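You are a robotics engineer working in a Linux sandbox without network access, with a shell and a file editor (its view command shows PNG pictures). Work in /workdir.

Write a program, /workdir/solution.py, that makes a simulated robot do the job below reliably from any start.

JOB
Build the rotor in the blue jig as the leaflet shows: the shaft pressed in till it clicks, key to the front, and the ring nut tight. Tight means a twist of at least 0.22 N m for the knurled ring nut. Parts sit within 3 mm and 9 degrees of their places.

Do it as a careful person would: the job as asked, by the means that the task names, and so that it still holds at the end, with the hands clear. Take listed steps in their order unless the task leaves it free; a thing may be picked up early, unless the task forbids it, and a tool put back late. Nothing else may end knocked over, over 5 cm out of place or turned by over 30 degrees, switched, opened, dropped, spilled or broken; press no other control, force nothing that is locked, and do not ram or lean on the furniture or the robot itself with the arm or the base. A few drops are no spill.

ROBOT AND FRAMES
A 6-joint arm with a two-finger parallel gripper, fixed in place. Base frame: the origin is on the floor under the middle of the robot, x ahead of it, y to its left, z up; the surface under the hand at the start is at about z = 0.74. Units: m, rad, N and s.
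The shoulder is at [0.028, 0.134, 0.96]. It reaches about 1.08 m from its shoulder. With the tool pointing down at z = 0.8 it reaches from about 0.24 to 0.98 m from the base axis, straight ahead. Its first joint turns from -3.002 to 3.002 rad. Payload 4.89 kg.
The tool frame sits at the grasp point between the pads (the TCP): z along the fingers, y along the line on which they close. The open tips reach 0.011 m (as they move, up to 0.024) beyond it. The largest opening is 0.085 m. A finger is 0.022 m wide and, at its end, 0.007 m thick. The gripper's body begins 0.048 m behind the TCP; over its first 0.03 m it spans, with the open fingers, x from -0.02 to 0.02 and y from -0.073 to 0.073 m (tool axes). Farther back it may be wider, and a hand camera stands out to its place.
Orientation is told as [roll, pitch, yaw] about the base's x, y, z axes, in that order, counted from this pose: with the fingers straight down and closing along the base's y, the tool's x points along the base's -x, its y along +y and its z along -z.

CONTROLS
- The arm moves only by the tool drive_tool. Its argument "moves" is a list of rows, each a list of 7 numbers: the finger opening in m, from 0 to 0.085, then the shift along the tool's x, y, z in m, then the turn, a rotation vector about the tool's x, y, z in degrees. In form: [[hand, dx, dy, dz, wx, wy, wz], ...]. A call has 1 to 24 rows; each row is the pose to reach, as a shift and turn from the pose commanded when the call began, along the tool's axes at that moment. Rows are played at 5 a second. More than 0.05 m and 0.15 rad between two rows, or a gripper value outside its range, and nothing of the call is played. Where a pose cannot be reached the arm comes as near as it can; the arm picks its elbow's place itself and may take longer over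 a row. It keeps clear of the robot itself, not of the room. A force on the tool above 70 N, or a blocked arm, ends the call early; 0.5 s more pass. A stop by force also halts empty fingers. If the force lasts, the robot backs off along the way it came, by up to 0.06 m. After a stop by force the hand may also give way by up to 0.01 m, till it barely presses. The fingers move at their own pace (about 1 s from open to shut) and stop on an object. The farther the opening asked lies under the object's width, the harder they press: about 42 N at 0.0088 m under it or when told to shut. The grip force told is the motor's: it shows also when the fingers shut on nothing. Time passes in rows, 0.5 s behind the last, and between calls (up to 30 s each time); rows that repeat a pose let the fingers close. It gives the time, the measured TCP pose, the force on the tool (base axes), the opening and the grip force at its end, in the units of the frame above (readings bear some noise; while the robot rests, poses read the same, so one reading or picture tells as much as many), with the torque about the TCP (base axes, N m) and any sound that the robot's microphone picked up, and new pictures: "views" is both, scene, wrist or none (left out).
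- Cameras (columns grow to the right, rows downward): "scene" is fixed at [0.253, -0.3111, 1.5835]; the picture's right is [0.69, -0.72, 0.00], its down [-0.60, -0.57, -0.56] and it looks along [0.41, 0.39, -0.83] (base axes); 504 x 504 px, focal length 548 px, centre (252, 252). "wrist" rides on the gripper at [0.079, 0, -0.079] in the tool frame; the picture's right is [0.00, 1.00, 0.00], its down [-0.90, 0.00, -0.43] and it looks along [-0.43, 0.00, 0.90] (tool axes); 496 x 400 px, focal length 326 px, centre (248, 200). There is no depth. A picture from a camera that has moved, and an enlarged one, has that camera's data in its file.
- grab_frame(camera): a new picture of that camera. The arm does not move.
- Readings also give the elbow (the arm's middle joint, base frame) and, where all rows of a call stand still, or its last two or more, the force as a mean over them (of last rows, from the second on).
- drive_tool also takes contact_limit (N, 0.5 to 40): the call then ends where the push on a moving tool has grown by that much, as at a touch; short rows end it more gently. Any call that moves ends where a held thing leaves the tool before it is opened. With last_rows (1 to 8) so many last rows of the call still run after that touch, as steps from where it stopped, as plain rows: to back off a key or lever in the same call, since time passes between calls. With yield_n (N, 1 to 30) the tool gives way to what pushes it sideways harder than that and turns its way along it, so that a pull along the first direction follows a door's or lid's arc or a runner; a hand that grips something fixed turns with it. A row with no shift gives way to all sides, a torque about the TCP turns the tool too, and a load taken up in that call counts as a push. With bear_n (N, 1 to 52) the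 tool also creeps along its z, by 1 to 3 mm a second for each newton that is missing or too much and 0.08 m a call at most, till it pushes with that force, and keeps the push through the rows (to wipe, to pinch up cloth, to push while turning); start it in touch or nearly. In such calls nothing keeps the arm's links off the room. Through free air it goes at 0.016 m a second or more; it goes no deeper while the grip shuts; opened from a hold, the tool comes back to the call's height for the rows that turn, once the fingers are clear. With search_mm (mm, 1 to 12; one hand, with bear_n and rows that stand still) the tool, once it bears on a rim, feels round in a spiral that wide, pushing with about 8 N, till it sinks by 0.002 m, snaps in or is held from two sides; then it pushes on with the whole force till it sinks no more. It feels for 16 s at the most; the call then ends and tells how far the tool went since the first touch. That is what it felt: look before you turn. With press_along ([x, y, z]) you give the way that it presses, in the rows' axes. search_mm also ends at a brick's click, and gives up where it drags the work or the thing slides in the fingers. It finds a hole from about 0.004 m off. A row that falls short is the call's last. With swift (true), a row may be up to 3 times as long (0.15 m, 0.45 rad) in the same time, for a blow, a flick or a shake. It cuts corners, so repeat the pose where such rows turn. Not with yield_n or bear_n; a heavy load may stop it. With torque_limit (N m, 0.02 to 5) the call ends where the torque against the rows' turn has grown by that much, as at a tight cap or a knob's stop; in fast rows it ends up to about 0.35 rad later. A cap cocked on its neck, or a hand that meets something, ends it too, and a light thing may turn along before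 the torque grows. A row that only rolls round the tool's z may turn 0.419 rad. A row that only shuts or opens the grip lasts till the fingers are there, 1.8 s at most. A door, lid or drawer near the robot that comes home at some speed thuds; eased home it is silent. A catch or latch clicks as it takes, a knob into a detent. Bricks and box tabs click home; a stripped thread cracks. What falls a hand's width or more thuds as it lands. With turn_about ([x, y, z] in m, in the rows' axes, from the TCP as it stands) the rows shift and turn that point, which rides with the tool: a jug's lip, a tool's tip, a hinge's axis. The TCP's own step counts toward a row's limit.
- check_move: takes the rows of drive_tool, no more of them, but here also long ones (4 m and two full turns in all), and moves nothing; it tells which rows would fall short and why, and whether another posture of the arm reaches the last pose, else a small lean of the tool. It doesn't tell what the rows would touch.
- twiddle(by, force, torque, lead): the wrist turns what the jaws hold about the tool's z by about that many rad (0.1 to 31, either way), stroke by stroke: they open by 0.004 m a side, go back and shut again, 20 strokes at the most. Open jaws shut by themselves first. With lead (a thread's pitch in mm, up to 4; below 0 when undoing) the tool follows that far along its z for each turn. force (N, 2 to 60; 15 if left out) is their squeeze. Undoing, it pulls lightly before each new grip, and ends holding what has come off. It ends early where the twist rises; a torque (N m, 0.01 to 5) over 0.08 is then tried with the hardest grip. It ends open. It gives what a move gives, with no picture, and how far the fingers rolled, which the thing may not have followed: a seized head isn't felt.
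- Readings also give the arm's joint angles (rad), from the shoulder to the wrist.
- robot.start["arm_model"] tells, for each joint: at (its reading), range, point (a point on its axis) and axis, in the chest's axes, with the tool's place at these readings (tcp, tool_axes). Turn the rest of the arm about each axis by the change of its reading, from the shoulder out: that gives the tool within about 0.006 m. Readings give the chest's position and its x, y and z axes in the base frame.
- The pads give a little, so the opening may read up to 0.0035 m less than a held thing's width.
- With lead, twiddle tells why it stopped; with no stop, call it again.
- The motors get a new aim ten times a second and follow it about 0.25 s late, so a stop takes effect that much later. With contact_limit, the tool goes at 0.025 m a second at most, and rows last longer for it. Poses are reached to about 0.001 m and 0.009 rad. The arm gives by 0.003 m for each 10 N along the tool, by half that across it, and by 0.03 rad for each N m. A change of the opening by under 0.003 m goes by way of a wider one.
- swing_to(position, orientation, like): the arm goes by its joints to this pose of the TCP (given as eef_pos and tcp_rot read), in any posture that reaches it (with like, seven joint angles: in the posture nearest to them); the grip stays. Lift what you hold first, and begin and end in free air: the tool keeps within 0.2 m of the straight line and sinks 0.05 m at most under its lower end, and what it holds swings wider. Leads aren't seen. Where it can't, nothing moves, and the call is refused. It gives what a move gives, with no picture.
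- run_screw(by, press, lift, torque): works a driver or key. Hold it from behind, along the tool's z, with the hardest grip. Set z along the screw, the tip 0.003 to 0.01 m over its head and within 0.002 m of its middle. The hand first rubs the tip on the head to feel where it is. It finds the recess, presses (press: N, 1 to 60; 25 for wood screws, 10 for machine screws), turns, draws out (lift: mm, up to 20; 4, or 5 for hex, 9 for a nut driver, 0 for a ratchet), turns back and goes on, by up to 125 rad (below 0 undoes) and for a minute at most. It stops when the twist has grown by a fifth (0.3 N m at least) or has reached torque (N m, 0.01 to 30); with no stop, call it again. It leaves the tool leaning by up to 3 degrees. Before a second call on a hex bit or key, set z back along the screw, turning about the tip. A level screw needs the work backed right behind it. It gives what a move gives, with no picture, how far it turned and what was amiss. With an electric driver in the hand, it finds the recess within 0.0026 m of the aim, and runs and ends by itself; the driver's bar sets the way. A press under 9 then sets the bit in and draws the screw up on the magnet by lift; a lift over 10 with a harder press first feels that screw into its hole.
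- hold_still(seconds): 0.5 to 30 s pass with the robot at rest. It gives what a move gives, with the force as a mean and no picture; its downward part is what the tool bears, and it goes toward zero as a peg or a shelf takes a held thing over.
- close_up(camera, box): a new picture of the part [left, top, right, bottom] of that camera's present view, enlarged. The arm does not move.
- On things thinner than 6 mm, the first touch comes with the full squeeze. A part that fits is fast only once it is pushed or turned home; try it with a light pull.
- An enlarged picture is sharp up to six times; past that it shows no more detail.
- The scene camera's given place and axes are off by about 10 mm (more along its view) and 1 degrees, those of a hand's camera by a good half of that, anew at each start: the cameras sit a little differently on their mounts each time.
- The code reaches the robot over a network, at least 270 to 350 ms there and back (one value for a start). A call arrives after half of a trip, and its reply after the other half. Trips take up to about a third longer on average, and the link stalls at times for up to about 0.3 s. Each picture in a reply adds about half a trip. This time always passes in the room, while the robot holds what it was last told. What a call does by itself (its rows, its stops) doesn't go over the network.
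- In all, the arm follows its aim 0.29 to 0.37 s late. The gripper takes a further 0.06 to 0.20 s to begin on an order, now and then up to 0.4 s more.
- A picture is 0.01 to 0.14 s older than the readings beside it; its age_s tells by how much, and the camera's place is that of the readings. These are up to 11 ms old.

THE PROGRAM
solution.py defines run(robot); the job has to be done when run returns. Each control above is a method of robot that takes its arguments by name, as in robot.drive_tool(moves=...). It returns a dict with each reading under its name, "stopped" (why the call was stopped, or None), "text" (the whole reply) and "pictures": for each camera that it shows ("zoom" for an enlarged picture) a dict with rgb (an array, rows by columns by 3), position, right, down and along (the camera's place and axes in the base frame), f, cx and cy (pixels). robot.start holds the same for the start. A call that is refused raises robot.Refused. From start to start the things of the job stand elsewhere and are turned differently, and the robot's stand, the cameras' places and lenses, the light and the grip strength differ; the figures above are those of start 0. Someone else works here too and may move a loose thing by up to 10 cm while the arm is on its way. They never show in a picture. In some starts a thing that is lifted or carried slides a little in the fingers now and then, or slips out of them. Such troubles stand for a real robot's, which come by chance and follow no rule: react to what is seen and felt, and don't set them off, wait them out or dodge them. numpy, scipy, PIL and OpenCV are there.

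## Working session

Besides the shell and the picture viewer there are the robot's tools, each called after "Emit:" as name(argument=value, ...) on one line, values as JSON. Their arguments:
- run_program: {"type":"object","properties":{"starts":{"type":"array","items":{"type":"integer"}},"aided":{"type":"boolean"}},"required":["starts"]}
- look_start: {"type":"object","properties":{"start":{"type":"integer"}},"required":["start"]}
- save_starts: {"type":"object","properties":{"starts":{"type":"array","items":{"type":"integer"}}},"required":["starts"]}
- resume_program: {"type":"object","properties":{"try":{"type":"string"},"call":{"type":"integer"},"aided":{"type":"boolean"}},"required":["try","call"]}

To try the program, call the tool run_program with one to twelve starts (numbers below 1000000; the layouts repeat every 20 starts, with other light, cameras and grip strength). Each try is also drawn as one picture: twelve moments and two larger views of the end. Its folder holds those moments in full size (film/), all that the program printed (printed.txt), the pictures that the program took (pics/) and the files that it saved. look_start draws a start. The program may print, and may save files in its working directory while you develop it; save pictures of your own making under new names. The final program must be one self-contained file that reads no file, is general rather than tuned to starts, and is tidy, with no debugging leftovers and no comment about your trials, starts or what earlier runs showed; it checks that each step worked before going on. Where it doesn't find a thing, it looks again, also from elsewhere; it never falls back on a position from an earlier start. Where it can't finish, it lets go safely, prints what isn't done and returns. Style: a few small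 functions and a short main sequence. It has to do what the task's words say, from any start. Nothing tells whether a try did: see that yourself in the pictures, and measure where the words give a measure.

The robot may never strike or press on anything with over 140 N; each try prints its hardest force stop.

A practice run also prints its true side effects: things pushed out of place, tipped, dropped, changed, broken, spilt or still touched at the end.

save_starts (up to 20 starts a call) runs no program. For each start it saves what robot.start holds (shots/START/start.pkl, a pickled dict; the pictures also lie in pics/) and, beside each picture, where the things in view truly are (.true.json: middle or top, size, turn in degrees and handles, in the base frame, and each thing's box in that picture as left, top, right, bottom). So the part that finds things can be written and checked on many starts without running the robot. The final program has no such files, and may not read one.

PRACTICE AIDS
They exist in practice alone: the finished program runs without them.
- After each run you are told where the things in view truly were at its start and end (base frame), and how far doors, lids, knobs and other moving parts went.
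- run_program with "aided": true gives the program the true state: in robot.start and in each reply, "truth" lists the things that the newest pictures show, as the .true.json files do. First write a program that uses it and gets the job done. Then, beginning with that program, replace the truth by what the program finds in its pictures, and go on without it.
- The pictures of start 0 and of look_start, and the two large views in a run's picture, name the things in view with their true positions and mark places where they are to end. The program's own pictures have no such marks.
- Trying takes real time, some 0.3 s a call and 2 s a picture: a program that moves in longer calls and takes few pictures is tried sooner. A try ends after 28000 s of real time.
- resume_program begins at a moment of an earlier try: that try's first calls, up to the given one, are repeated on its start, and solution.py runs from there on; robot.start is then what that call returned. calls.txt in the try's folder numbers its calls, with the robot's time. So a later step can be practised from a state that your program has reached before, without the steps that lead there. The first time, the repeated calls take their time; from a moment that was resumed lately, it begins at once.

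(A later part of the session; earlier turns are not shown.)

Emit:
run_program(starts=[8,9,14,17,18,19,0,1,2,3,4,5], aided=true)

```text
start 8: the program ran to its end; ended at 1331 s after 463 calls; force stops 0; side effects: none; picture: runs/028_start8/film.png
truly, at the start (base frame, m): end ring middle [0.521, 0.301, 0.744], turned -98.0 degrees; lamination pack middle [0.411, 0.025, 0.749], turned -5.0 degrees; lamination pack middle [0.687, 0.419, 0.749], turned 140.0 degrees; end ring middle [0.543, -0.051, 0.744], turned -19.0 degrees; magnet block middle [0.64, -0.058, 0.761], turned -90.0 degrees; magnet block middle [0.64, -0.103, 0.761], turned -90.0 degrees; magnet block middle [0.64, -0.148, 0.761], turned -90.0 degrees; magnet block middle [0.64, -0.193, 0.761], turned -90.0 degrees; ball bearing middle [0.744, -0.17, 0.744], turned 4.0 degrees; rotor shaft middle [0.66, 0.26, 0.803], turned -50.0 degrees; knurled ring nut middle [0.411, -0.046, 0.746], turned 61.0 degrees
truly, at the end (base frame, m): end ring middle [0.58, 0.09, 0.788], turned -93.0 degrees; lamination pack middle [0.58, 0.09, 0.819], turned -90.0 degrees; lamination pack middle [0.58, 0.09, 0.801], turned -90.0 degrees; end ring middle [0.58, 0.09, 0.832], turned -90.0 degrees; ball bearing middle [0.58, 0.09, 0.853], turned 8.0 degrees; rotor shaft middle [0.58, 0.09, 0.814], turned -90.0 degrees; knurled ring nut middle [0.58, 0.09, 0.842], turned 40.0 degrees; leaflet middle [0.857, 0.133, 0.873], turned -103.0 degrees
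The rotor is built.

start 9: the program ran to its end; ended at 2224 s after 760 calls; force stops 0; side effects: none; picture: runs/028_start9/film.png
truly, at the start (base frame, m): end ring middle [0.611, 0.18, 0.744], turned -46.0 degrees; lamination pack middle [0.441, -0.082, 0.749], turned -160.0 degrees; lamination pack middle [0.851, 0.327, 0.749], turned 175.0 degrees; end ring middle [0.48, 0.034, 0.744], turned 175.0 degrees; magnet block middle [0.69, -0.158, 0.761], turned -90.0 degrees; magnet block middle [0.69, -0.203, 0.761], turned -90.0 degrees; magnet block middle [0.69, -0.248, 0.761], turned -90.0 degrees; magnet block middle [0.69, -0.293, 0.761], turned -90.0 degrees; ball bearing middle [0.573, -0.115, 0.744], turned 41.0 degrees; rotor shaft middle [0.71, 0.16, 0.803], turned -50.0 degrees; knurled ring nut middle [0.614, -0.248, 0.746], turned 129.0 degrees
truly, at the end (base frame, m): end ring middle [0.63, -0.01, 0.788], turned -89.0 degrees; lamination pack middle [0.63, -0.01, 0.801], turned -92.0 degrees; lamination pack middle [0.63, -0.01, 0.819], turned -91.0 degrees; end ring middle [0.63, -0.01, 0.832], turned -90.0 degrees; ball bearing middle [0.63, -0.01, 0.867], turned 39.0 degrees; rotor shaft middle [0.63, -0.01, 0.814], turned -90.0 degrees; knurled ring nut middle [0.63, -0.01, 0.842], turned 100.0 degrees; leaflet middle [0.91, 0.033, 0.873], turned -93.0 degrees
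Stopped: no ball bearing was found. Not done: ball bearing.

start 14: the program ran to its end; ended at 1709 s after 596 calls; force stops 0; side effects: none; picture: runs/028_start14/film.png
truly, at the start (base frame, m): end ring middle [0.56, 0.025, 0.744], turned 37.0 degrees; lamination pack middle [0.736, 0.313, 0.749], turned 146.0 degrees; lamination pack middle [0.739, 0.166, 0.749], turned 80.0 degrees; end ring middle [0.65, -0.147, 0.744], turned -124.0 degrees; magnet block middle [0.79, -0.157, 0.761], turned -90.0 degrees; magnet block middle [0.79, -0.202, 0.761], turned -90.0 degrees; magnet block middle [0.79, -0.247, 0.761], turned -90.0 degrees; magnet block middle [0.79, -0.292, 0.761], turned -90.0 degrees; ball bearing middle [0.681, -0.41, 0.744], turned -138.0 degrees; rotor shaft middle [0.81, 0.16, 0.803], turned -50.0 degrees; knurled ring nut middle [0.668, -0.247, 0.746], turned -96.0 degrees
truly, at the end (base frame, m): end ring middle [0.73, -0.01, 0.832], turned -89.0 degrees; lamination pack middle [0.73, -0.009, 0.819], turned -90.0 degrees; lamination pack middle [0.73, -0.01, 0.801], turned 91.0 degrees; end ring middle [0.73, -0.01, 0.788], turned -89.0 degrees; ball bearing middle [0.681, -0.41, 0.744], turned -138.0 degrees; rotor shaft middle [0.73, -0.01, 0.814], turned -90.0 degrees; knurled ring nut middle [0.724, -0.025, 0.853], turned -20.0 degrees; leaflet middle [1.014, -0.127, 0.873], turned -97.0 degrees
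Stopped: no ring nut was found. Not done: ring nut, ball bearing.

start 17: the program ran to its end; ended at 2046 s after 644 calls; force stops 0; side effects: none; picture: runs/028_start17/film.png
truly, at the start (base frame, m): end ring middle [0.378, 0.194, 0.744], turned -132.0 degrees; lamination pack middle [0.499, 0.393, 0.749], turned -85.0 degrees; lamination pack middle [0.642, 0.078, 0.749], turned -113.0 degrees; end ring middle [0.474, -0.01, 0.744], turned 60.0 degrees; magnet block middle [0.59, -0.058, 0.761], turned -90.0 degrees; magnet block middle [0.59, -0.103, 0.761], turned -90.0 degrees; magnet block middle [0.59, -0.148, 0.761], turned -90.0 degrees; magnet block middle [0.59, -0.193, 0.761], turned -90.0 degrees; ball bearing middle [0.444, -0.161, 0.744], turned -78.0 degrees; rotor shaft middle [0.61, 0.26, 0.803], turned -50.0 degrees; knurled ring nut middle [0.456, -0.087, 0.746], turned -84.0 degrees
truly, at the end (base frame, m): end ring middle [0.378, 0.194, 0.744], turned -132.0 degrees; lamination pack middle [0.499, 0.393, 0.749], turned -85.0 degrees; lamination pack middle [0.642, 0.078, 0.749], turned -113.0 degrees; end ring middle [0.474, -0.01, 0.744], turned 60.0 degrees; magnet block middle [0.59, -0.058, 0.761], turned -90.0 degrees; magnet block middle [0.59, -0.103, 0.761], turned -90.0 degrees; magnet block middle [0.59, -0.148, 0.761], turned -90.0 degrees; magnet block middle [0.59, -0.193, 0.761], turned -90.0 degrees; ball bearing middle [0.444, -0.161, 0.744], turned -78.0 degrees; rotor shaft middle [0.316, 0.042, 0.749], turned 160.0 degrees; knurled ring nut middle [0.456, -0.087, 0.746], turned -84.0 degrees; leaflet middle [0.832, 0.061, 0.873], turned -94.0 degrees
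Stopped: no shaft was found. Not done: shaft, lower end ring, lower pack, upper pack, magnet 1, magnet 2, magnet 3, magnet 4, upper end ring, ring nut, ball bearing.

start 18: the program ran to its end; ended at 1929 s after 629 calls; force stops 0; side effects: none; picture: runs/028_start18/film.png
truly, at the start (base frame, m): end ring middle [0.537, 0.178, 0.744], turned -79.0 degrees; lamination pack middle [0.528, 0.411, 0.749], turned -7.0 degrees; lamination pack middle [0.483, 0.038, 0.749], turned 98.0 degrees; end ring middle [0.586, -0.104, 0.744], turned 88.0 degrees; magnet block middle [0.69, -0.107, 0.761], turned -90.0 degrees; magnet block middle [0.69, -0.152, 0.761], turned -90.0 degrees; magnet block middle [0.69, -0.197, 0.761], turned -90.0 degrees; magnet block middle [0.69, -0.242, 0.761], turned -90.0 degrees; ball bearing middle [0.763, -0.118, 0.744], turned 15.0 degrees; rotor shaft middle [0.71, 0.21, 0.803], turned -50.0 degrees; knurled ring nut middle [0.532, -0.22, 0.746], turned 77.0 degrees
truly, at the end (base frame, m): end ring middle [0.63, 0.04, 0.788], turned -90.0 degrees; lamination pack middle [0.63, 0.04, 0.819], turned -90.0 degrees; lamination pack middle [0.63, 0.04, 0.801], turned -90.0 degrees; end ring middle [0.63, 0.04, 0.832], turned -90.0 degrees; ball bearing middle [0.63, 0.04, 0.853], turned 15.0 degrees; rotor shaft middle [0.63, 0.04, 0.814], turned -90.0 degrees; knurled ring nut middle [0.63, 0.04, 0.842], turned 34.0 degrees; leaflet middle [0.94, -0.028, 0.873], turned -85.0 degrees
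The rotor is built.

start 19: the program ran to its end; ended at 3043 s after 1045 calls; force stops 0; side effects: none; picture: runs/028_start19/film.png
truly, at the start (base frame, m): end ring middle [0.55, 0.039, 0.744], turned -39.0 degrees; lamination pack middle [0.432, 0.076, 0.749], turned 23.0 degrees; lamination pack middle [0.624, 0.173, 0.749], turned 178.0 degrees; end ring middle [0.445, -0.159, 0.744], turned 0.0 degrees; magnet block middle [0.64, -0.257, 0.761], turned -90.0 degrees; magnet block middle [0.64, -0.302, 0.761], turned -90.0 degrees; magnet block middle [0.64, -0.347, 0.761], turned -90.0 degrees; magnet block middle [0.64, -0.392, 0.761], turned -90.0 degrees; ball bearing middle [0.474, -0.232, 0.744], turned 139.0 degrees; rotor shaft middle [0.66, 0.06, 0.803], turned -50.0 degrees; knurled ring nut middle [0.537, -0.339, 0.746], turned 97.0 degrees
truly, at the end (base frame, m): end ring middle [0.58, -0.11, 0.832], turned -91.0 degrees; lamination pack middle [0.58, -0.11, 0.801], turned -91.0 degrees; lamination pack middle [0.58, -0.11, 0.819], turned -91.0 degrees; end ring middle [0.58, -0.11, 0.788], turned -89.0 degrees; ball bearing middle [0.553, -0.145, 0.754], turned 150.0 degrees; rotor shaft middle [0.58, -0.11, 0.814], turned -91.0 degrees; knurled ring nut middle [0.58, -0.11, 0.842], turned -48.0 degrees; leaflet middle [0.845, -0.034, 0.873], turned -96.0 degrees
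Stopped: no ball bearing was found. Not done: ball bearing.

start 0: the program ran to its end; ended at 725 s after 199 calls; force stops 0; side effects: rotor shaft on the floor; picture: runs/028_start0/film.png
truly, at the start (base frame, m): end ring middle [0.645, 0.215, 0.744], turned -46.0 degrees; lamination pack middle [0.555, 0.045, 0.749], turned -112.0 degrees; lamination pack middle [0.601, 0.34, 0.749], turned 101.0 degrees; end ring middle [0.594, -0.064, 0.744], turned 15.0 degrees; magnet block middle [0.74, -0.108, 0.761], turned -90.0 degrees; magnet block middle [0.74, -0.153, 0.761], turned -90.0 degrees; magnet block middle [0.74, -0.198, 0.761], turned -90.0 degrees; magnet block middle [0.74, -0.243, 0.761], turned -90.0 degrees; ball bearing middle [0.659, -0.254, 0.744], turned 132.0 degrees; rotor shaft middle [0.76, 0.21, 0.803], turned -50.0 degrees; knurled ring nut middle [0.512, -0.181, 0.746], turned 84.0 degrees
truly, at the end (base frame, m): end ring middle [0.645, 0.215, 0.744], turned -46.0 degrees; lamination pack middle [0.555, 0.045, 0.749], turned -112.0 degrees; lamination pack middle [0.601, 0.34, 0.749], turned 101.0 degrees; end ring middle [0.594, -0.064, 0.744], turned 15.0 degrees; magnet block middle [0.74, -0.108, 0.761], turned -90.0 degrees; magnet block middle [0.74, -0.153, 0.761], turned -90.0 degrees; magnet block middle [0.74, -0.198, 0.761], turned -90.0 degrees; magnet block middle [0.74, -0.243, 0.761], turned -90.0 degrees; ball bearing middle [0.659, -0.254, 0.744], turned 132.0 degrees; rotor shaft middle [0.585, -0.066, 0.01], turned 53.0 degrees; knurled ring nut middle [0.512, -0.181, 0.746], turned 84.0 degrees
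Stopped: no shaft was found. Not done: shaft, lower end ring, lower pack, upper pack, magnet 1, magnet 2, magnet 3, magnet 4, upper end ring, ring nut, ball bearing.

start 1: the program ran to its end; ended at 1236 s after 483 calls; force stops 0; side effects: none; picture: runs/028_start1/film.png
truly, at the start (base frame, m): end ring middle [0.549, -0.047, 0.744], turned -9.0 degrees; lamination pack middle [0.655, 0.229, 0.749], turned -118.0 degrees; lamination pack middle [0.799, -0.042, 0.749], turned 71.0 degrees; end ring middle [0.645, -0.228, 0.744], turned -120.0 degrees; magnet block middle [0.74, -0.208, 0.761], turned -90.0 degrees; magnet block middle [0.74, -0.253, 0.761], turned -90.0 degrees; magnet block middle [0.74, -0.298, 0.761], turned -90.0 degrees; magnet block middle [0.74, -0.343, 0.761], turned -90.0 degrees; ball bearing middle [0.589, -0.407, 0.744], turned 72.0 degrees; rotor shaft middle [0.76, 0.11, 0.803], turned -50.0 degrees; knurled ring nut middle [0.522, -0.271, 0.746], turned 108.0 degrees
truly, at the end (base frame, m): end ring middle [0.68, -0.06, 0.788], turned -90.0 degrees; lamination pack middle [0.68, -0.06, 0.819], turned -90.0 degrees; lamination pack middle [0.68, -0.06, 0.801], turned -87.0 degrees; end ring middle [0.645, -0.228, 0.744], turned -120.0 degrees; magnet block middle [0.74, -0.253, 0.761], turned -90.0 degrees; magnet block middle [0.695, -0.045, 0.81], turned -134.0 degrees; magnet block middle [0.73, -0.261, 0.773], turned -104.0 degrees; ball bearing middle [0.589, -0.407, 0.744], turned 72.0 degrees; rotor shaft middle [0.68, -0.06, 0.814], turned -90.0 degrees; knurled ring nut middle [0.522, -0.271, 0.746], turned 108.0 degrees
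Stopped: a magnet does not sit in its slot. Not done: magnet 3, magnet 4, upper end ring, ring nut, ball bearing.

start 2: the program ran to its end; ended at 1285 s after 493 calls; force stops 0; side effects: none; picture: runs/028_start2/film.png
truly, at the start (base frame, m): end ring middle [0.547, 0.029, 0.744], turned -58.0 degrees; lamination pack middle [0.55, 0.17, 0.749], turned 149.0 degrees; lamination pack middle [0.454, -0.126, 0.749], turned -142.0 degrees; end ring middle [0.513, -0.227, 0.744], turned -87.0 degrees; magnet block middle [0.64, -0.258, 0.761], turned -90.0 degrees; magnet block middle [0.64, -0.303, 0.761], turned -90.0 degrees; magnet block middle [0.64, -0.348, 0.761], turned -90.0 degrees; magnet block middle [0.64, -0.393, 0.761], turned -90.0 degrees; ball bearing middle [0.741, -0.428, 0.744], turned -106.0 degrees; rotor shaft middle [0.66, 0.06, 0.803], turned -50.0 degrees; knurled ring nut middle [0.537, -0.297, 0.746], turned 120.0 degrees
truly, at the end (base frame, m): end ring middle [0.58, -0.11, 0.832], turned -91.0 degrees; lamination pack middle [0.58, -0.11, 0.819], turned -92.0 degrees; lamination pack middle [0.58, -0.11, 0.801], turned -92.0 degrees; end ring middle [0.58, -0.11, 0.788], turned -93.0 degrees; ball bearing middle [0.58, -0.11, 0.853], turned -49.0 degrees; rotor shaft middle [0.58, -0.11, 0.814], turned -90.0 degrees; knurled ring nut middle [0.58, -0.11, 0.842], turned 103.0 degrees; leaflet middle [0.846, -0.075, 0.873], turned -98.0 degrees
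The rotor is built.

start 3: the program ran to its end; ended at 1417 s after 514 calls; force stops 0; side effects: none; picture: runs/028_start3/film.png
truly, at the start (base frame, m): end ring middle [0.563, 0.144, 0.744], turned 166.0 degrees; lamination pack middle [0.419, -0.014, 0.749], turned 24.0 degrees; lamination pack middle [0.438, 0.242, 0.749], turned 130.0 degrees; end ring middle [0.5, -0.108, 0.744], turned 18.0 degrees; magnet block middle [0.64, -0.158, 0.761], turned -90.0 degrees; magnet block middle [0.64, -0.203, 0.761], turned -90.0 degrees; magnet block middle [0.64, -0.248, 0.761], turned -90.0 degrees; magnet block middle [0.64, -0.293, 0.761], turned -90.0 degrees; ball bearing middle [0.413, -0.292, 0.744], turned -22.0 degrees; rotor shaft middle [0.66, 0.16, 0.803], turned -50.0 degrees; knurled ring nut middle [0.447, -0.208, 0.746], turned 92.0 degrees
truly, at the end (base frame, m): end ring middle [0.58, -0.01, 0.788], turned -89.0 degrees; lamination pack middle [0.58, -0.01, 0.801], turned 89.0 degrees; lamination pack middle [0.58, -0.01, 0.819], turned -92.0 degrees; end ring middle [0.58, -0.01, 0.832], turned 89.0 degrees; ball bearing middle [0.58, -0.01, 0.853], turned -24.0 degrees; rotor shaft middle [0.58, -0.01, 0.814], turned -90.0 degrees; knurled ring nut middle [0.58, -0.01, 0.842], turned -1.0 degrees; leaflet middle [0.81, -0.118, 0.873], turned -78.0 degrees
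The rotor is built.

start 4: the program ran to its end; ended at 723 s after 203 calls; force stops 0; side effects: none; picture: runs/028_start4/film.png
truly, at the start (base frame, m): end ring middle [0.613, 0.094, 0.744], turned 87.0 degrees; lamination pack middle [0.786, -0.018, 0.749], turned 116.0 degrees; lamination pack middle [0.66, 0.243, 0.749], turned 176.0 degrees; end ring middle [0.579, -0.175, 0.744], turned -95.0 degrees; magnet block middle [0.74, -0.207, 0.761], turned -90.0 degrees; magnet block middle [0.74, -0.252, 0.761], turned -90.0 degrees; magnet block middle [0.74, -0.297, 0.761], turned -90.0 degrees; magnet block middle [0.74, -0.342, 0.761], turned -90.0 degrees; ball bearing middle [0.8, -0.389, 0.744], turned -156.0 degrees; rotor shaft middle [0.76, 0.11, 0.803], turned -50.0 degrees; knurled ring nut middle [0.641, -0.348, 0.746], turned 46.0 degrees
truly, at the end (base frame, m): end ring middle [0.613, 0.094, 0.744], turned 87.0 degrees; lamination pack middle [0.786, -0.018, 0.749], turned 116.0 degrees; lamination pack middle [0.66, 0.243, 0.749], turned 176.0 degrees; end ring middle [0.579, -0.175, 0.744], turned -95.0 degrees; magnet block middle [0.74, -0.207, 0.761], turned -90.0 degrees; magnet block middle [0.74, -0.252, 0.761], turned -90.0 degrees; magnet block middle [0.74, -0.297, 0.761], turned -90.0 degrees; magnet block middle [0.74, -0.342, 0.761], turned -90.0 degrees; ball bearing middle [0.8, -0.389, 0.744], turned -156.0 degrees; rotor shaft middle [0.668, -0.102, 0.773], turned 104.0 degrees; knurled ring nut middle [0.641, -0.348, 0.746], turned 46.0 degrees; leaflet middle [1.008, -0.071, 0.873], turned -88.0 degrees
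Stopped: no shaft was found. Not done: shaft, lower end ring, lower pack, upper pack, magnet 1, magnet 2, magnet 3, magnet 4, upper end ring, ring nut, ball bearing.

start 5: the program ran to its end; ended at 1404 s after 513 calls; force stops 0; side effects: none; picture: runs/028_start5/film.png
truly, at the start (base frame, m): end ring middle [0.49, -0.066, 0.744], turned -75.0 degrees; lamination pack middle [0.741, -0.067, 0.749], turned -88.0 degrees; lamination pack middle [0.601, 0.187, 0.749], turned 12.0 degrees; end ring middle [0.539, -0.266, 0.744], turned 152.0 degrees; magnet block middle [0.69, -0.257, 0.761], turned -90.0 degrees; magnet block middle [0.69, -0.302, 0.761], turned -90.0 degrees; magnet block middle [0.69, -0.347, 0.761], turned -90.0 degrees; magnet block middle [0.69, -0.392, 0.761], turned -90.0 degrees; ball bearing middle [0.762, -0.377, 0.744], turned -118.0 degrees; rotor shaft middle [0.71, 0.06, 0.803], turned -50.0 degrees; knurled ring nut middle [0.634, -0.248, 0.746], turned 87.0 degrees
truly, at the end (base frame, m): end ring middle [0.63, -0.11, 0.788], turned -91.0 degrees; lamination pack middle [0.63, -0.11, 0.801], turned -93.0 degrees; lamination pack middle [0.63, -0.11, 0.819], turned -92.0 degrees; end ring middle [0.63, -0.11, 0.832], turned -91.0 degrees; ball bearing middle [0.63, -0.11, 0.853], turned -112.0 degrees; rotor shaft middle [0.63, -0.11, 0.814], turned -90.0 degrees; knurled ring nut middle [0.63, -0.11, 0.842], turned 91.0 degrees; leaflet middle [0.935, 0.004, 0.873], turned -84.0 degrees
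The rotor is built.
```

```bash
cd /workdir; ls; wc -l src/*; cat build.sh; cat src/a_core.py src/b_survey.py
```

```text
__pycache__
base.py
build.sh
caught_rows.pkl
dev.py
harness
ins.py
lg.sh
log.txt
mont.py
pics
runs
shots
solution.py
src
src_v1
src_v2
src_v3
src_v3b
src_v4a
src_v4b
src_v5
src_v6
src_v7
start0
sumlog.sh
t1.py
t2.py
t20.py
t21.py
t22.py
t23.py
t24.py
t25.py
t26.py
t27.py
t28.py
t29.py
t3.py
t30.py
t31.py
t32.py
t4.py
t40.py
t41.py
t42.py
t43.py
t44.py
t45.py
t46.py
t47.py
t48.py
t49.py
t5.py
t50.py
t51.py
t52.py
t53.py
t54.py
t55.py
t56.py
t57.py
t58.py
t59.py
t60.py
t61.py
t62.py
t63.py
t64.py
t65.py
t66.py
t67.py
t70.py
t71.py
t72.py
t73.py
t74.py
t75.py
t76.py
t77.py
t78.py
t79.py
t80.py
t81.py
t82.py
t83.py
t84.py
t85.py
t86.py
v
vis.py
  356 src/a_core.py
   85 src/b_survey.py
  128 src/c_arm.py
  104 src/d_cell.py
   96 src/e_hold.py
  182 src/f_find.py
  273 src/g_job.py
   43 src/z_dbg.py
 1267 total
#!/bin/bash
cd /workdir
if [ "$1" = final ]; then cat src/[a-y]_*.py | grep -v '# dbg$' > solution.py; else cat src/*.py > solution.py; fi
python3 -m py_compile solution.py
"""Build the rotor in the blue jig: shaft, end ring, two packs, four magnets, end ring, nut, bearing.

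Every part is found with the hand camera by fitting its edges, measured again in the fingers,
lowered under a force limit, and checked in a picture before the next one is fetched.
Poses are 4 x 4 matrices in the base frame. A part's own frame sits in the middle of its top face,
x toward its key; the hand's frame sits at the TCP, z up along the fingers, x away from the camera.
"""
import re
from collections import namedtuple
from contextlib import suppress
from copy import copy
from itertools import product

import cv2
import numpy as np
from numpy.linalg import inv, norm
from scipy.ndimage import gaussian_filter1d, label
from scipy.spatial import cKDTree
from scipy.spatial.transform import Rotation

MM = 0.001
DEG = np.pi / 180
ROUND = 1e-9
TABLE = 0.74
OPEN, PLAY = 0.085, 0.012
TIGHT, FIRM = 0.23, 0.35
THREAD_PITCH = 1.75
ATTEMPTS = 10
TOOL_AXES = np.diag([-1.0, 1.0, -1.0])


class Unfinished(Exception):
    """A step that could not be done."""


class Slipped(Exception):
    """The held part has left the fingers, which are open again."""


# ---------------------------------------------------------------- geometry

def at(x=0.0, y=0.0, z=0.0, roll=0.0, pitch=0.0, yaw=0.0):
    pose = np.eye(4)
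    pose[:3, :3] = Rotation.from_euler("xyz", [roll, pitch, yaw]).as_matrix()
    pose[:3, 3] = x, y, z
    return pose


def coords(pose):
    return np.r_[pose[:3, 3], Rotation.from_matrix(pose[:3, :3]).as_euler("xyz")]


def wrap(angle, period=2 * np.pi):
    return (angle + period / 2) % period - period / 2


def lean(pose):
    return np.arccos(np.clip(pose[2, 2], -1, 1))


def put(pose, edges):
    """Edges are rows of a point and its tangent; this moves them by a pose."""
    return np.hstack([edges[:, :3] @ pose[:3, :3].T + pose[:3, 3], edges[:, 3:] @ pose[:3, :3].T])


def line(a, b, n):
    a, b = np.array(a) * MM, np.array(b) * MM
    points = a + (b - a) * np.linspace(0.1, 0.9, n)[:, None]
    return np.hstack([points, np.tile((b - a) / norm(b - a), (n, 1))])


def chain(corners, n):
    return np.vstack([line(a, b, n) for a, b in zip(corners, corners[1:])])


def rectangle(x0, x1, half, z, n):
    return chain([(x0, -half, z), (x1, -half, z), (x1, half, z), (x0, half, z), (x0, -half, z)], n)


def circle(radius, z, n, start=0, end=360):
    t = (start + (np.arange(n) + 0.5) / n * (end - start)) * DEG
    return np.c_[radius * MM * np.cos(t), radius * MM * np.sin(t), z * MM + 0 * t, -np.sin(t), np.cos(t), 0 * t]


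def fixed(*edges):
    """A model is a function from the eye, a point in its own frame, to the edges that show from there."""
    return lambda eye: np.vstack(edges)


def hull(corners):
    """The model of a convex body: its outline."""
    def outline(eye):
        sight = eye / MM - corners.mean(0)
        seen = Rotation.align_vectors([[0, 0, 1]], [sight])[0].apply(corners - eye / MM)
        seen = np.float32(seen[:, :2] / seen[:, 2:] * norm(sight))
        ring = cv2.convexHull(seen, returnPoints=False).ravel()
        return np.vstack([line(corners[a], corners[b], int(norm(seen[a] - seen[b])))
                          for a, b in zip(ring, np.roll(ring, 1))])
    return outline


def lathed(*edges):
    """The model of a round body: edges whose x is turned toward the eye."""
    return lambda eye: put(at(yaw=np.arctan2(eye[1], eye[0])), np.vstack(edges))


# ---------------------------------------------------------------- the parts (edge models in mm)

KEYED_DISC = np.vstack([circle(28.25, 0, 40), circle(7.15, 0, 22, 30, 330),
                        chain([(6.5, -2.95, 0), (9.72, -2.95, 0), (9.72, 2.95, 0), (6.5, 2.95, 0)], 5)])
SLOT_EDGES = rectangle(-2.84, 2.84, 9.32, 0, 4)
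SLOTS = [at(yaw=a * DEG) @ at(0.02096) for a in (-135, 135, -45, 45)]
JIG_EDGES = np.vstack(
    [put(at(z=-0.0276), rectangle(26, 42, 30, 0, 10)), circle(22, 0, 36), circle(7.2, 0, 16, 52, 308),
     line((4.7, -5.4, 0), (4.7, 5.4, 0), 6)]
    + [put(at(x, y), circle(2.2, -25, 8)) for x in (-0.032, 0.032) for y in (-0.052, 0.052)])
JIG_HEIGHT, STAND_HEIGHT, TRAY_FLOOR = 0.038, 0.0265, 0.004
COLLAR, SHAFT_RISE = 0.006, 0.0911
MAGNET_BLOCK = hull(np.array([(i * (2.5 - inset), j * (9 - inset), z) for i in (-1, 1) for j in (-1, 1)
                              for inset, z in ((1, 0), (0, -2), (0, -33), (1, -35))]))


def flanks(radius, top, bottom, n):
    return np.vstack([line((0, y, top), (0, y, bottom), n) for y in (-radius, radius)])


SHAFT_ROUNDS = np.vstack([flanks(7, -40, -72, 8), flanks(5, -5, -22, 3), circle(3.6, 0, 16),
                          circle(12, -85.1, 22, -110, 110), circle(12, -91.1, 16, -80, 80)])
SHAFT_SIDE = lathed(flanks(7, -36, -85, 20), flanks(5, -3, -22, 8), flanks(7, -93, -110, 7), circle(3.6, 0, 5, -60, 60),
                    *[circle(r, z, 8, -70, 70) for r, z in ((12, -85.1), (12, -91.1), (6.5, -111))])


def shaft_edges(eye):
    """The model of the upright shaft; its key shows from the front only."""
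    side = np.arctan2(eye[1], eye[0])
    key = [line((9.25, -2.65, -85.1), (9.25, 2.65, -85.1), 5)]
    for s in (-1, 1):
        x = 6.5 if s * side > 17 * DEG else 9.25
        key.append(line((x, s * 2.65, -87), (x, s * 2.65, -40), 16))
    return np.vstack([put(at(yaw=side), SHAFT_ROUNDS)] + key * bool(abs(side) < 90 * DEG))


def plain(rgb):
    return rgb


def brightened(rgb):
    return 16 * np.sqrt(rgb)


def dimmed(rgb):
    return np.minimum(rgb, np.median(rgb, axis=(0, 1)))


def redness(rgb):
    return np.maximum(rgb[..., [0] * 3] - rgb[..., [1] * 3] + 100, 0)


# grip: how far the finger tips go below its top; period: the turn after which it fits again;
# frame: depth of the middle and radius of a close picture; slop: how far its real edges stray from the model;
# tipped: the turn that sets it upright if it lies otherwise
Part = namedtuple("Part", "name length width height grip period frame edges tone slop tipped",
                  defaults=(plain, 0.2 * MM, 90 * DEG))
JIG = Part("jig", 0.09, 0.13, JIG_HEIGHT, 0, 2 * np.pi, (0.015, 0.07), fixed(JIG_EDGES), slop=0)
SHAFT = Part("shaft", 0.010, 0.010, 0.111, 0.022, 2 * np.pi, (0.04, 0.042), shaft_edges)
RING = Part("end ring", 0.058, 0.058, 0.008, 0.0068, 2 * np.pi, (0, 0.034), fixed(KEYED_DISC))
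PACK = Part("lamination pack", 0.058, 0.058, 0.018, 0.013, 2 * np.pi, (0, 0.034),
            fixed(KEYED_DISC, *[put(slot, SLOT_EDGES) for slot in SLOTS]))
MAGNET = Part("magnet", 0.005, 0.018, 0.035, 0.014, np.pi, (0.015, 0.021), MAGNET_BLOCK, brightened, 0.25 * MM)
NUT = Part("ring nut", 0.034, 0.034, 0.013, 0.0115, ROUND, (0.005, 0.023),
           lathed(circle(6.6, 0, 24), circle(9.1, 0, 12, -80, 80), circle(16.6, -2, 47), circle(16.6, -13, 17, -60, 60)),
           brightened, 0.4 * MM)
BEARING = Part("ball bearing", 0.026, 0.026, 0.008, 0.0068, ROUND, (0, 0.018),
               fixed(circle(11.1, 0, 40), circle(7.2, 0, 30)), redness)


def laid(part, length, width, height, period, edges, own):
    """The part as it lies after a fall, x toward the end that belongs on top; own is the frame of the edges."""
    return Part(part.name, length, width, height, min(height - MM, height / 2 + 0.006), period, part.frame,
                lambda eye: put(own, edges((inv(own) @ np.r_[eye, 1])[:3])), tipped=lean(own))


def on_rim(part, thickness):
    faces = np.vstack([circle(part.width / 2 / MM - 0.4, z / MM, 20) for z in (0, -thickness)])[:, :3] / MM
    return laid(part, thickness, part.width, part.width, np.pi, hull(faces),
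                at(thickness / 2, 0, -part.width / 2, pitch=90 * DEG))


FLIPPED_NUT = NUT._replace(edges=lathed(circle(6.1, 0, 24), circle(16.6, 0, 47), circle(16.6, -11, 17, -60, 60)))
# a fallen shaft rests on its collar and either its tip or its key
LYING_SHAFTS = [laid(SHAFT, 0.111, 0.015, height, 2 * np.pi, SHAFT_SIDE, at(z=-0.007, pitch=pitch * DEG) @ at(z=0.0555))
                for height, pitch in ((0.016, 95), (0.0172, 93))]
POSTURES = {
    SHAFT.name: [*LYING_SHAFTS, SHAFT],
    MAGNET.name: [laid(MAGNET, 0.035, 0.018, 0.005, np.pi, MAGNET_BLOCK, at(0.0175, 0, -0.0025, pitch=90 * DEG)),
                  laid(MAGNET, 0.035, 0.005, 0.018, np.pi, MAGNET_BLOCK, at(0.0175, 0, -0.009, 90 * DEG, 0, 90 * DEG)),
                  MAGNET],
    NUT.name: [NUT, FLIPPED_NUT, on_rim(NUT, 0.011)],
    **{part.name: [part, on_rim(part, part.height)] for part in (RING, PACK, BEARING)}}


def only(part, shows):
    """The part with just the edges for which shows(points, eye) holds."""
    return part._replace(edges=lambda eye: (edges := part.edges(eye))[shows(edges[:, :3], eye)])


def beside_shaft(points, eye):
    toward = eye[:2] / norm(eye[:2])
    return (points[:, :2] @ toward > 0) | (abs(points[:, :2] @ (toward[::-1] * (1, -1))) > 0.007)


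MAGNET_IN_TRAY = only(MAGNET, lambda points, eye: points[:, 2] > -0.013)
MAGNET_IN_HAND = only(MAGNET, lambda points, eye: (points[:, 2] < -0.023)
                      | (points[:, 2] > -0.003) & (abs(points[:, 1]) < 0.0075))
SLOT_RIM = MAGNET._replace(edges=fixed(rectangle(-2.84, 2.84, 9.32, 0, 8)), tone=plain, frame=(0, 0.015))


# ---------------------------------------------------------------- pictures and edge fitting

class View:
    """A picture with its camera; mount corrects the camera's given place and axes."""

    def __init__(self, picture, mount=np.zeros(6)):
        self.rgb = np.asarray(picture["rgb"], np.float32)
        self.f = picture["f"]
        self.centre = np.array([picture["cx"], picture["cy"]]) - 0.5
        u, _, vt = np.linalg.svd(np.array([picture["right"], picture["down"], picture["along"]]).T)
        self.given = at(*picture["position"])
        self.given[:3, :3] = u @ vt
        self.mounted(mount)

    def mounted(self, mount):
        pose = self.given @ at(*mount)
        self.eye, self.axes = pose[:3, 3], pose[:3, :3]
        return self

    def toned(self, tone):
        view = copy(self)
        view.rgb = tone(self.rgb)
        return view

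    def eye_in(self, pose):
        return (self.eye - pose[:3, 3]) @ pose[:3, :3]

    def pixels(self, length, pose):
        """How many pixels, one at least, that length spans at the pose."""
        return max(1, round(length * self.f / norm(self.eye - pose[:3, 3])))

    def project(self, points):
        q = (np.asarray(points) - self.eye) @ self.axes
        return q[..., :2] / np.maximum(q[..., 2:], 1e-3) * self.f + self.centre

    def on_level(self, points, z):
        """Where the rays through these points meet the height z."""
        ray = points - self.eye
        return (self.eye + ray * (z - self.eye[2]) / ray[..., 2:])[..., :2]

    def sample(self, pixels, border=cv2.BORDER_REPLICATE):
        pixels = pixels.astype(np.float32)
        return cv2.remap(self.rgb, pixels[..., 0], pixels[..., 1], cv2.INTER_LINEAR, borderMode=border)

    def plan(self, middle, cells, cell, border=cv2.BORDER_REPLICATE):
        """The picture as seen from straight above: columns along x, rows along y."""
        x, y = np.meshgrid(*[np.arange(-cells, cells + 1) * cell] * 2)
        return self.sample(self.project(np.dstack([x, y, 0 * x]) + middle), border)


def edge_scores(view, part, guesses, n, cell):
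    """For each guess, how well the part's edges lie on the picture's when it is shifted by up to n cells."""
    middle = guesses[0][:3, 3]
    outlines = []
    for guess in guesses:
        edges = put(guess, part.edges(view.eye_in(guess)))
        points = view.on_level(edges[:, :3], middle[2])
        along = view.on_level(edges[:, :3] + 1e-4 * edges[:, 3:], middle[2]) - points
        bins = np.round(np.arctan2(along[:, 1], along[:, 0]) / (np.pi / 8)).astype(int) % 8
        outlines.append((np.round((points - middle[:2]) / cell).astype(int), bins))
    cells = n + max(abs(points).max() for points, _ in outlines) + 1
    plan = cv2.GaussianBlur(np.log(view.toned(part.tone).plan(middle, cells, cell) + 20), (0, 0), 1.0)
    gx, gy = cv2.Sobel(plan, -1, 1, 0) / 8, cv2.Sobel(plan, -1, 0, 1) / 8
    across = np.array([norm(np.cos(a) * gy - np.sin(a) * gx, axis=2) for a in np.arange(8) * np.pi / 8])
    strength = across ** 3 / (across.max(0) ** 2 + 1e-9) / (across.max(0) + 0.04)
    for points, bins in outlines:
        yield sum(strength[k, j - n:j + n + 1, i - n:i + n + 1] for (i, j), k in zip(points + cells, bins)) / len(bins)


def match(views, part, guesses, span, cell=0.4 * MM):
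    """The guess, shifted level by up to span, that agrees best with the pictures; and its score."""
    n = int(span / cell)
    scores = map(sum, zip(*[edge_scores(view, part, guesses, n, cell) for view in views]))
    score, guess = max(zip(scores, guesses), key=lambda pair: pair[0].max())
    j, i = np.unravel_index(score.argmax(), score.shape)
    return at((i - n) * cell, (j - n) * cell) @ guess, score[j, i]


def trace(view, edges, reach):
    """For each model point, the strongest picture edge within reach pixels: place, normal, found."""
    pixels = view.project(edges[:, :3])
    along = view.project(edges[:, :3] + 1e-4 * edges[:, 3:]) - pixels
    along /= norm(along, axis=1)[:, None] + 1e-12
    normal = along[:, ::-1] * [1, -1]
    steps = np.arange(-reach - 2, reach + 2.1, 0.5)
    ray = pixels[:, None] + steps[:, None] * normal[:, None]
    profile = np.mean([view.sample(ray + k * along[:, None]) for k in (-1.5, 0, 1.5)], axis=0)
    slope = 2 * norm(gaussian_filter1d(profile, 1.5, axis=1, order=1), axis=2)
    peaks = np.where(slope[:, 4:-4] >= np.maximum(slope[:, 3:-5], slope[:, 5:-3]), slope[:, 4:-4], 0)
    peak = peaks.argmax(1) + 4
    a, b, c = (slope[np.arange(len(edges)), peak + k] for k in (-1, 0, 1))
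    inside = ((ray > 0) & (ray < np.array(view.rgb.shape[1::-1]) - 1)).all((1, 2))
    offset = steps[peak] + 0.25 * (a - c) / np.minimum(a - 2 * b + c, -1e-6)
    return pixels + normal * offset[:, None], normal, inside & (peaks.max(1) > 2.5)


def misfit(scene, x, traces):
    return np.concatenate([((view.project(edges[:, :3]) - place) * normal).sum(1)[found]
                           for (view, edges), (place, normal, found) in zip(scene(x), traces)])


def solve(scene, x, spread, traces, tolerance):
    """One robust Gauss-Newton step for the parameters x of scene(x), a list of (view, edges)."""
    r = misfit(scene, x, traces)
    jacobian = np.array([(misfit(scene, x + 1e-3 * d, traces) - r) * 1e3 for d in np.diag(spread)]).T
    step = np.zeros(len(x))
    for k in range(8):
        weight = 1 / (1 + ((r + jacobian @ step) / (tolerance / (1.5 + k) + 0.2)) ** 2)
        step = -np.linalg.solve(jacobian.T * weight @ jacobian + np.eye(len(x)),
                                jacobian.T @ (weight * r) + x / spread)
    return x + step * spread


FIXED = 1e-6
LYING = np.array([5 * MM, 5 * MM, FIXED, FIXED, FIXED, 5 * DEG])
LEVEL = np.array([5 * MM, 5 * MM, 5 * MM, FIXED, FIXED, 5 * DEG])
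FREE = np.array([5 * MM, 5 * MM, 5 * MM, 5 * DEG, 5 * DEG, 5 * DEG])
SAGGING = np.array([FIXED, 5 * MM, 5 * MM, FIXED, 5 * DEG, FIXED])


def locate(views, part, guesses, span, spread):
    """The pose of a part in the pictures, and the share of its edges that they bear out.

    spread says how far it may shift and turn from the best guess, in level axes with y to the picture's right.
    """
    rough, _ = match(views, part, guesses, span)
    models = [(view.toned(part.tone), part.edges(view.eye_in(rough))) for view in views]
    axes = at(*rough[:3, 3], yaw=np.arctan2(-views[0].axes[0, 0], views[0].axes[1, 0]))
    slop = max(1, part.slop * views[0].f / norm(views[0].eye - rough[:3, 3]))

    def scene(x):
        return [(view, put(axes @ at(*x) @ inv(axes) @ rough, edges)) for view, edges in models]

    x = np.zeros(6)
    for reach in np.round(np.array([6, 4, 3, 2]) * slop):
        traces = [trace(view, edges, reach) for view, edges in scene(x)]
        x = solve(scene, x, spread, traces, reach)
    share = np.sum(abs(misfit(scene, x, traces)) < slop) / sum(len(edges) for _, edges in models)
    return axes @ at(*x) @ inv(axes) @ rough, share


# ---------------------------------------------------------------- what lies on the table

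Thing = namedtuple("Thing", "kind place points")
HEIGHTS = {"jig": 0.012, "tray": 0.04, "stand": 0.026, RING.name: 0.008, PACK.name: 0.018,
           NUT.name: 0.013, BEARING.name: 0.008, "other": 0.025}


def classify(short, long, fill, tint, light):
    """A blob's kind from its size, and its pixels' tint and brightness against the table's."""
    warm, blue = tint.T
    if np.mean((blue > 0.35) & (warm < 0.25)) > 0.3 and 0.06 < short < 0.13 and 0.1 < long < 0.18:
        return "jig"
    if 0.14 < long < 0.26 and short < 0.08:
        return "tray"
    if np.mean(blue < -0.08) > 0.4 and 0.045 < short and long < 0.085:
        return RING.name
    if np.mean(warm > 0.8) > 0.12 and 0.016 < short and long < 0.045:
        return BEARING.name
    if 0.025 < short and long < 0.05:
        return NUT.name
    if 0.05 < short and long < 0.08 and fill < 0.84 and long < 1.3 * short:
        return PACK.name
    if 0.035 < short < 0.09 and long < 0.13:
        return "stand"
    return "other"


def things_in(view, cell=1.5 * MM):
    """The blobs that stand out from the green table, each with points (x, y, top) to keep clear of."""
    middle = np.r_[view.on_level(view.eye + view.axes[:, 2], TABLE + 0.008), TABLE + 0.008]
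    cells = int(0.55 / cell)
    plan = view.plan(middle, cells, cell, cv2.BORDER_CONSTANT)
    seen = cv2.erode(np.uint8(plan.sum(2) > 0), np.ones((5, 5))) > 0
    red, green, blue = np.log(plan + 8).transpose(2, 0, 1)
    tint = np.dstack([red - green, blue - green])
    table = seen & (tint[..., 0] < -0.12) & (tint[..., 1] < 0.08)
    if table.sum() < 1000:
        return []
    tint -= np.median(tint[table], axis=0)
    light = green - np.median(green[table])
    solid = np.uint8(~seen | (tint[..., 0] > 0.2) | (tint[..., 1] > 0.3) | (light < -1.1))
    solid = cv2.morphologyEx(solid, cv2.MORPH_OPEN, np.ones((2, 2)))
    count, labels, boxes, _ = cv2.connectedComponentsWithStats(solid)
    things = []
    for k in np.flatnonzero(boxes[1:, 4] * cell ** 2 > 50e-6) + 1:
        blob = labels == k
        outline = max(cv2.findContours(np.uint8(blob), cv2.RETR_EXTERNAL, cv2.CHAIN_APPROX_NONE)[0], key=len)
        place, size, _ = cv2.minAreaRect(outline)
        if (blob & ~seen).any():
            kind, bright = "wall", np.uint8(blob & seen & (light > 0.1))
            blob = cv2.morphologyEx(bright, cv2.MORPH_OPEN, np.ones((5, 5))) > 0
            heights = 0.02 + 3 * cell * cv2.distanceTransform(np.uint8(labels == k), cv2.DIST_L2, 3)
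        else:
            fill = cv2.contourArea(outline) / max(size[0] * size[1], 1)
            kind = classify(*np.sort(size) * cell + cell, fill, tint[blob], light[blob])
            heights = np.full(blob.shape, HEIGHTS[kind])
            log_blob(kind, (np.array(place) - cells) * cell + middle[:2], np.sort(size) * cell + cell, fill, tint[blob], light[blob])  # dbg
        j, i = np.nonzero(blob[::3, ::3])
        points = np.c_[(np.c_[i, j] * 3 - cells) * cell + middle[:2], TABLE + heights[3 * j, 3 * i]]
        things.append(Thing(kind, (np.array(place) - cells) * cell + middle[:2], points))
    return things


def merge(views):
    """The things of several views; of each, the sighting from most nearly above."""
    sightings = [(norm(thing.place - view.eye[:2]), thing) for view in views for thing in things_in(view)]
    things, walls = [], [np.zeros((0, 3))]
    for _, thing in sorted(sightings, key=lambda s: s[0]):
        if thing.kind == "wall":
            walls.append(thing.points)
        elif all(norm(t.place - thing.place) > 0.025 for t in things):
            things.append(thing)
    walls = np.vstack(walls)
    return things, walls[gaps(walls, points_of(things)) > 0.01]


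def points_of(things):
    return np.vstack([np.zeros((0, 3))] + [thing.points for thing in things])


def gaps(points, others):
    """The level distance from each point to the nearest of the others."""
    return cKDTree(others[:, :2]).query(np.asarray(points)[..., :2])[0]
```

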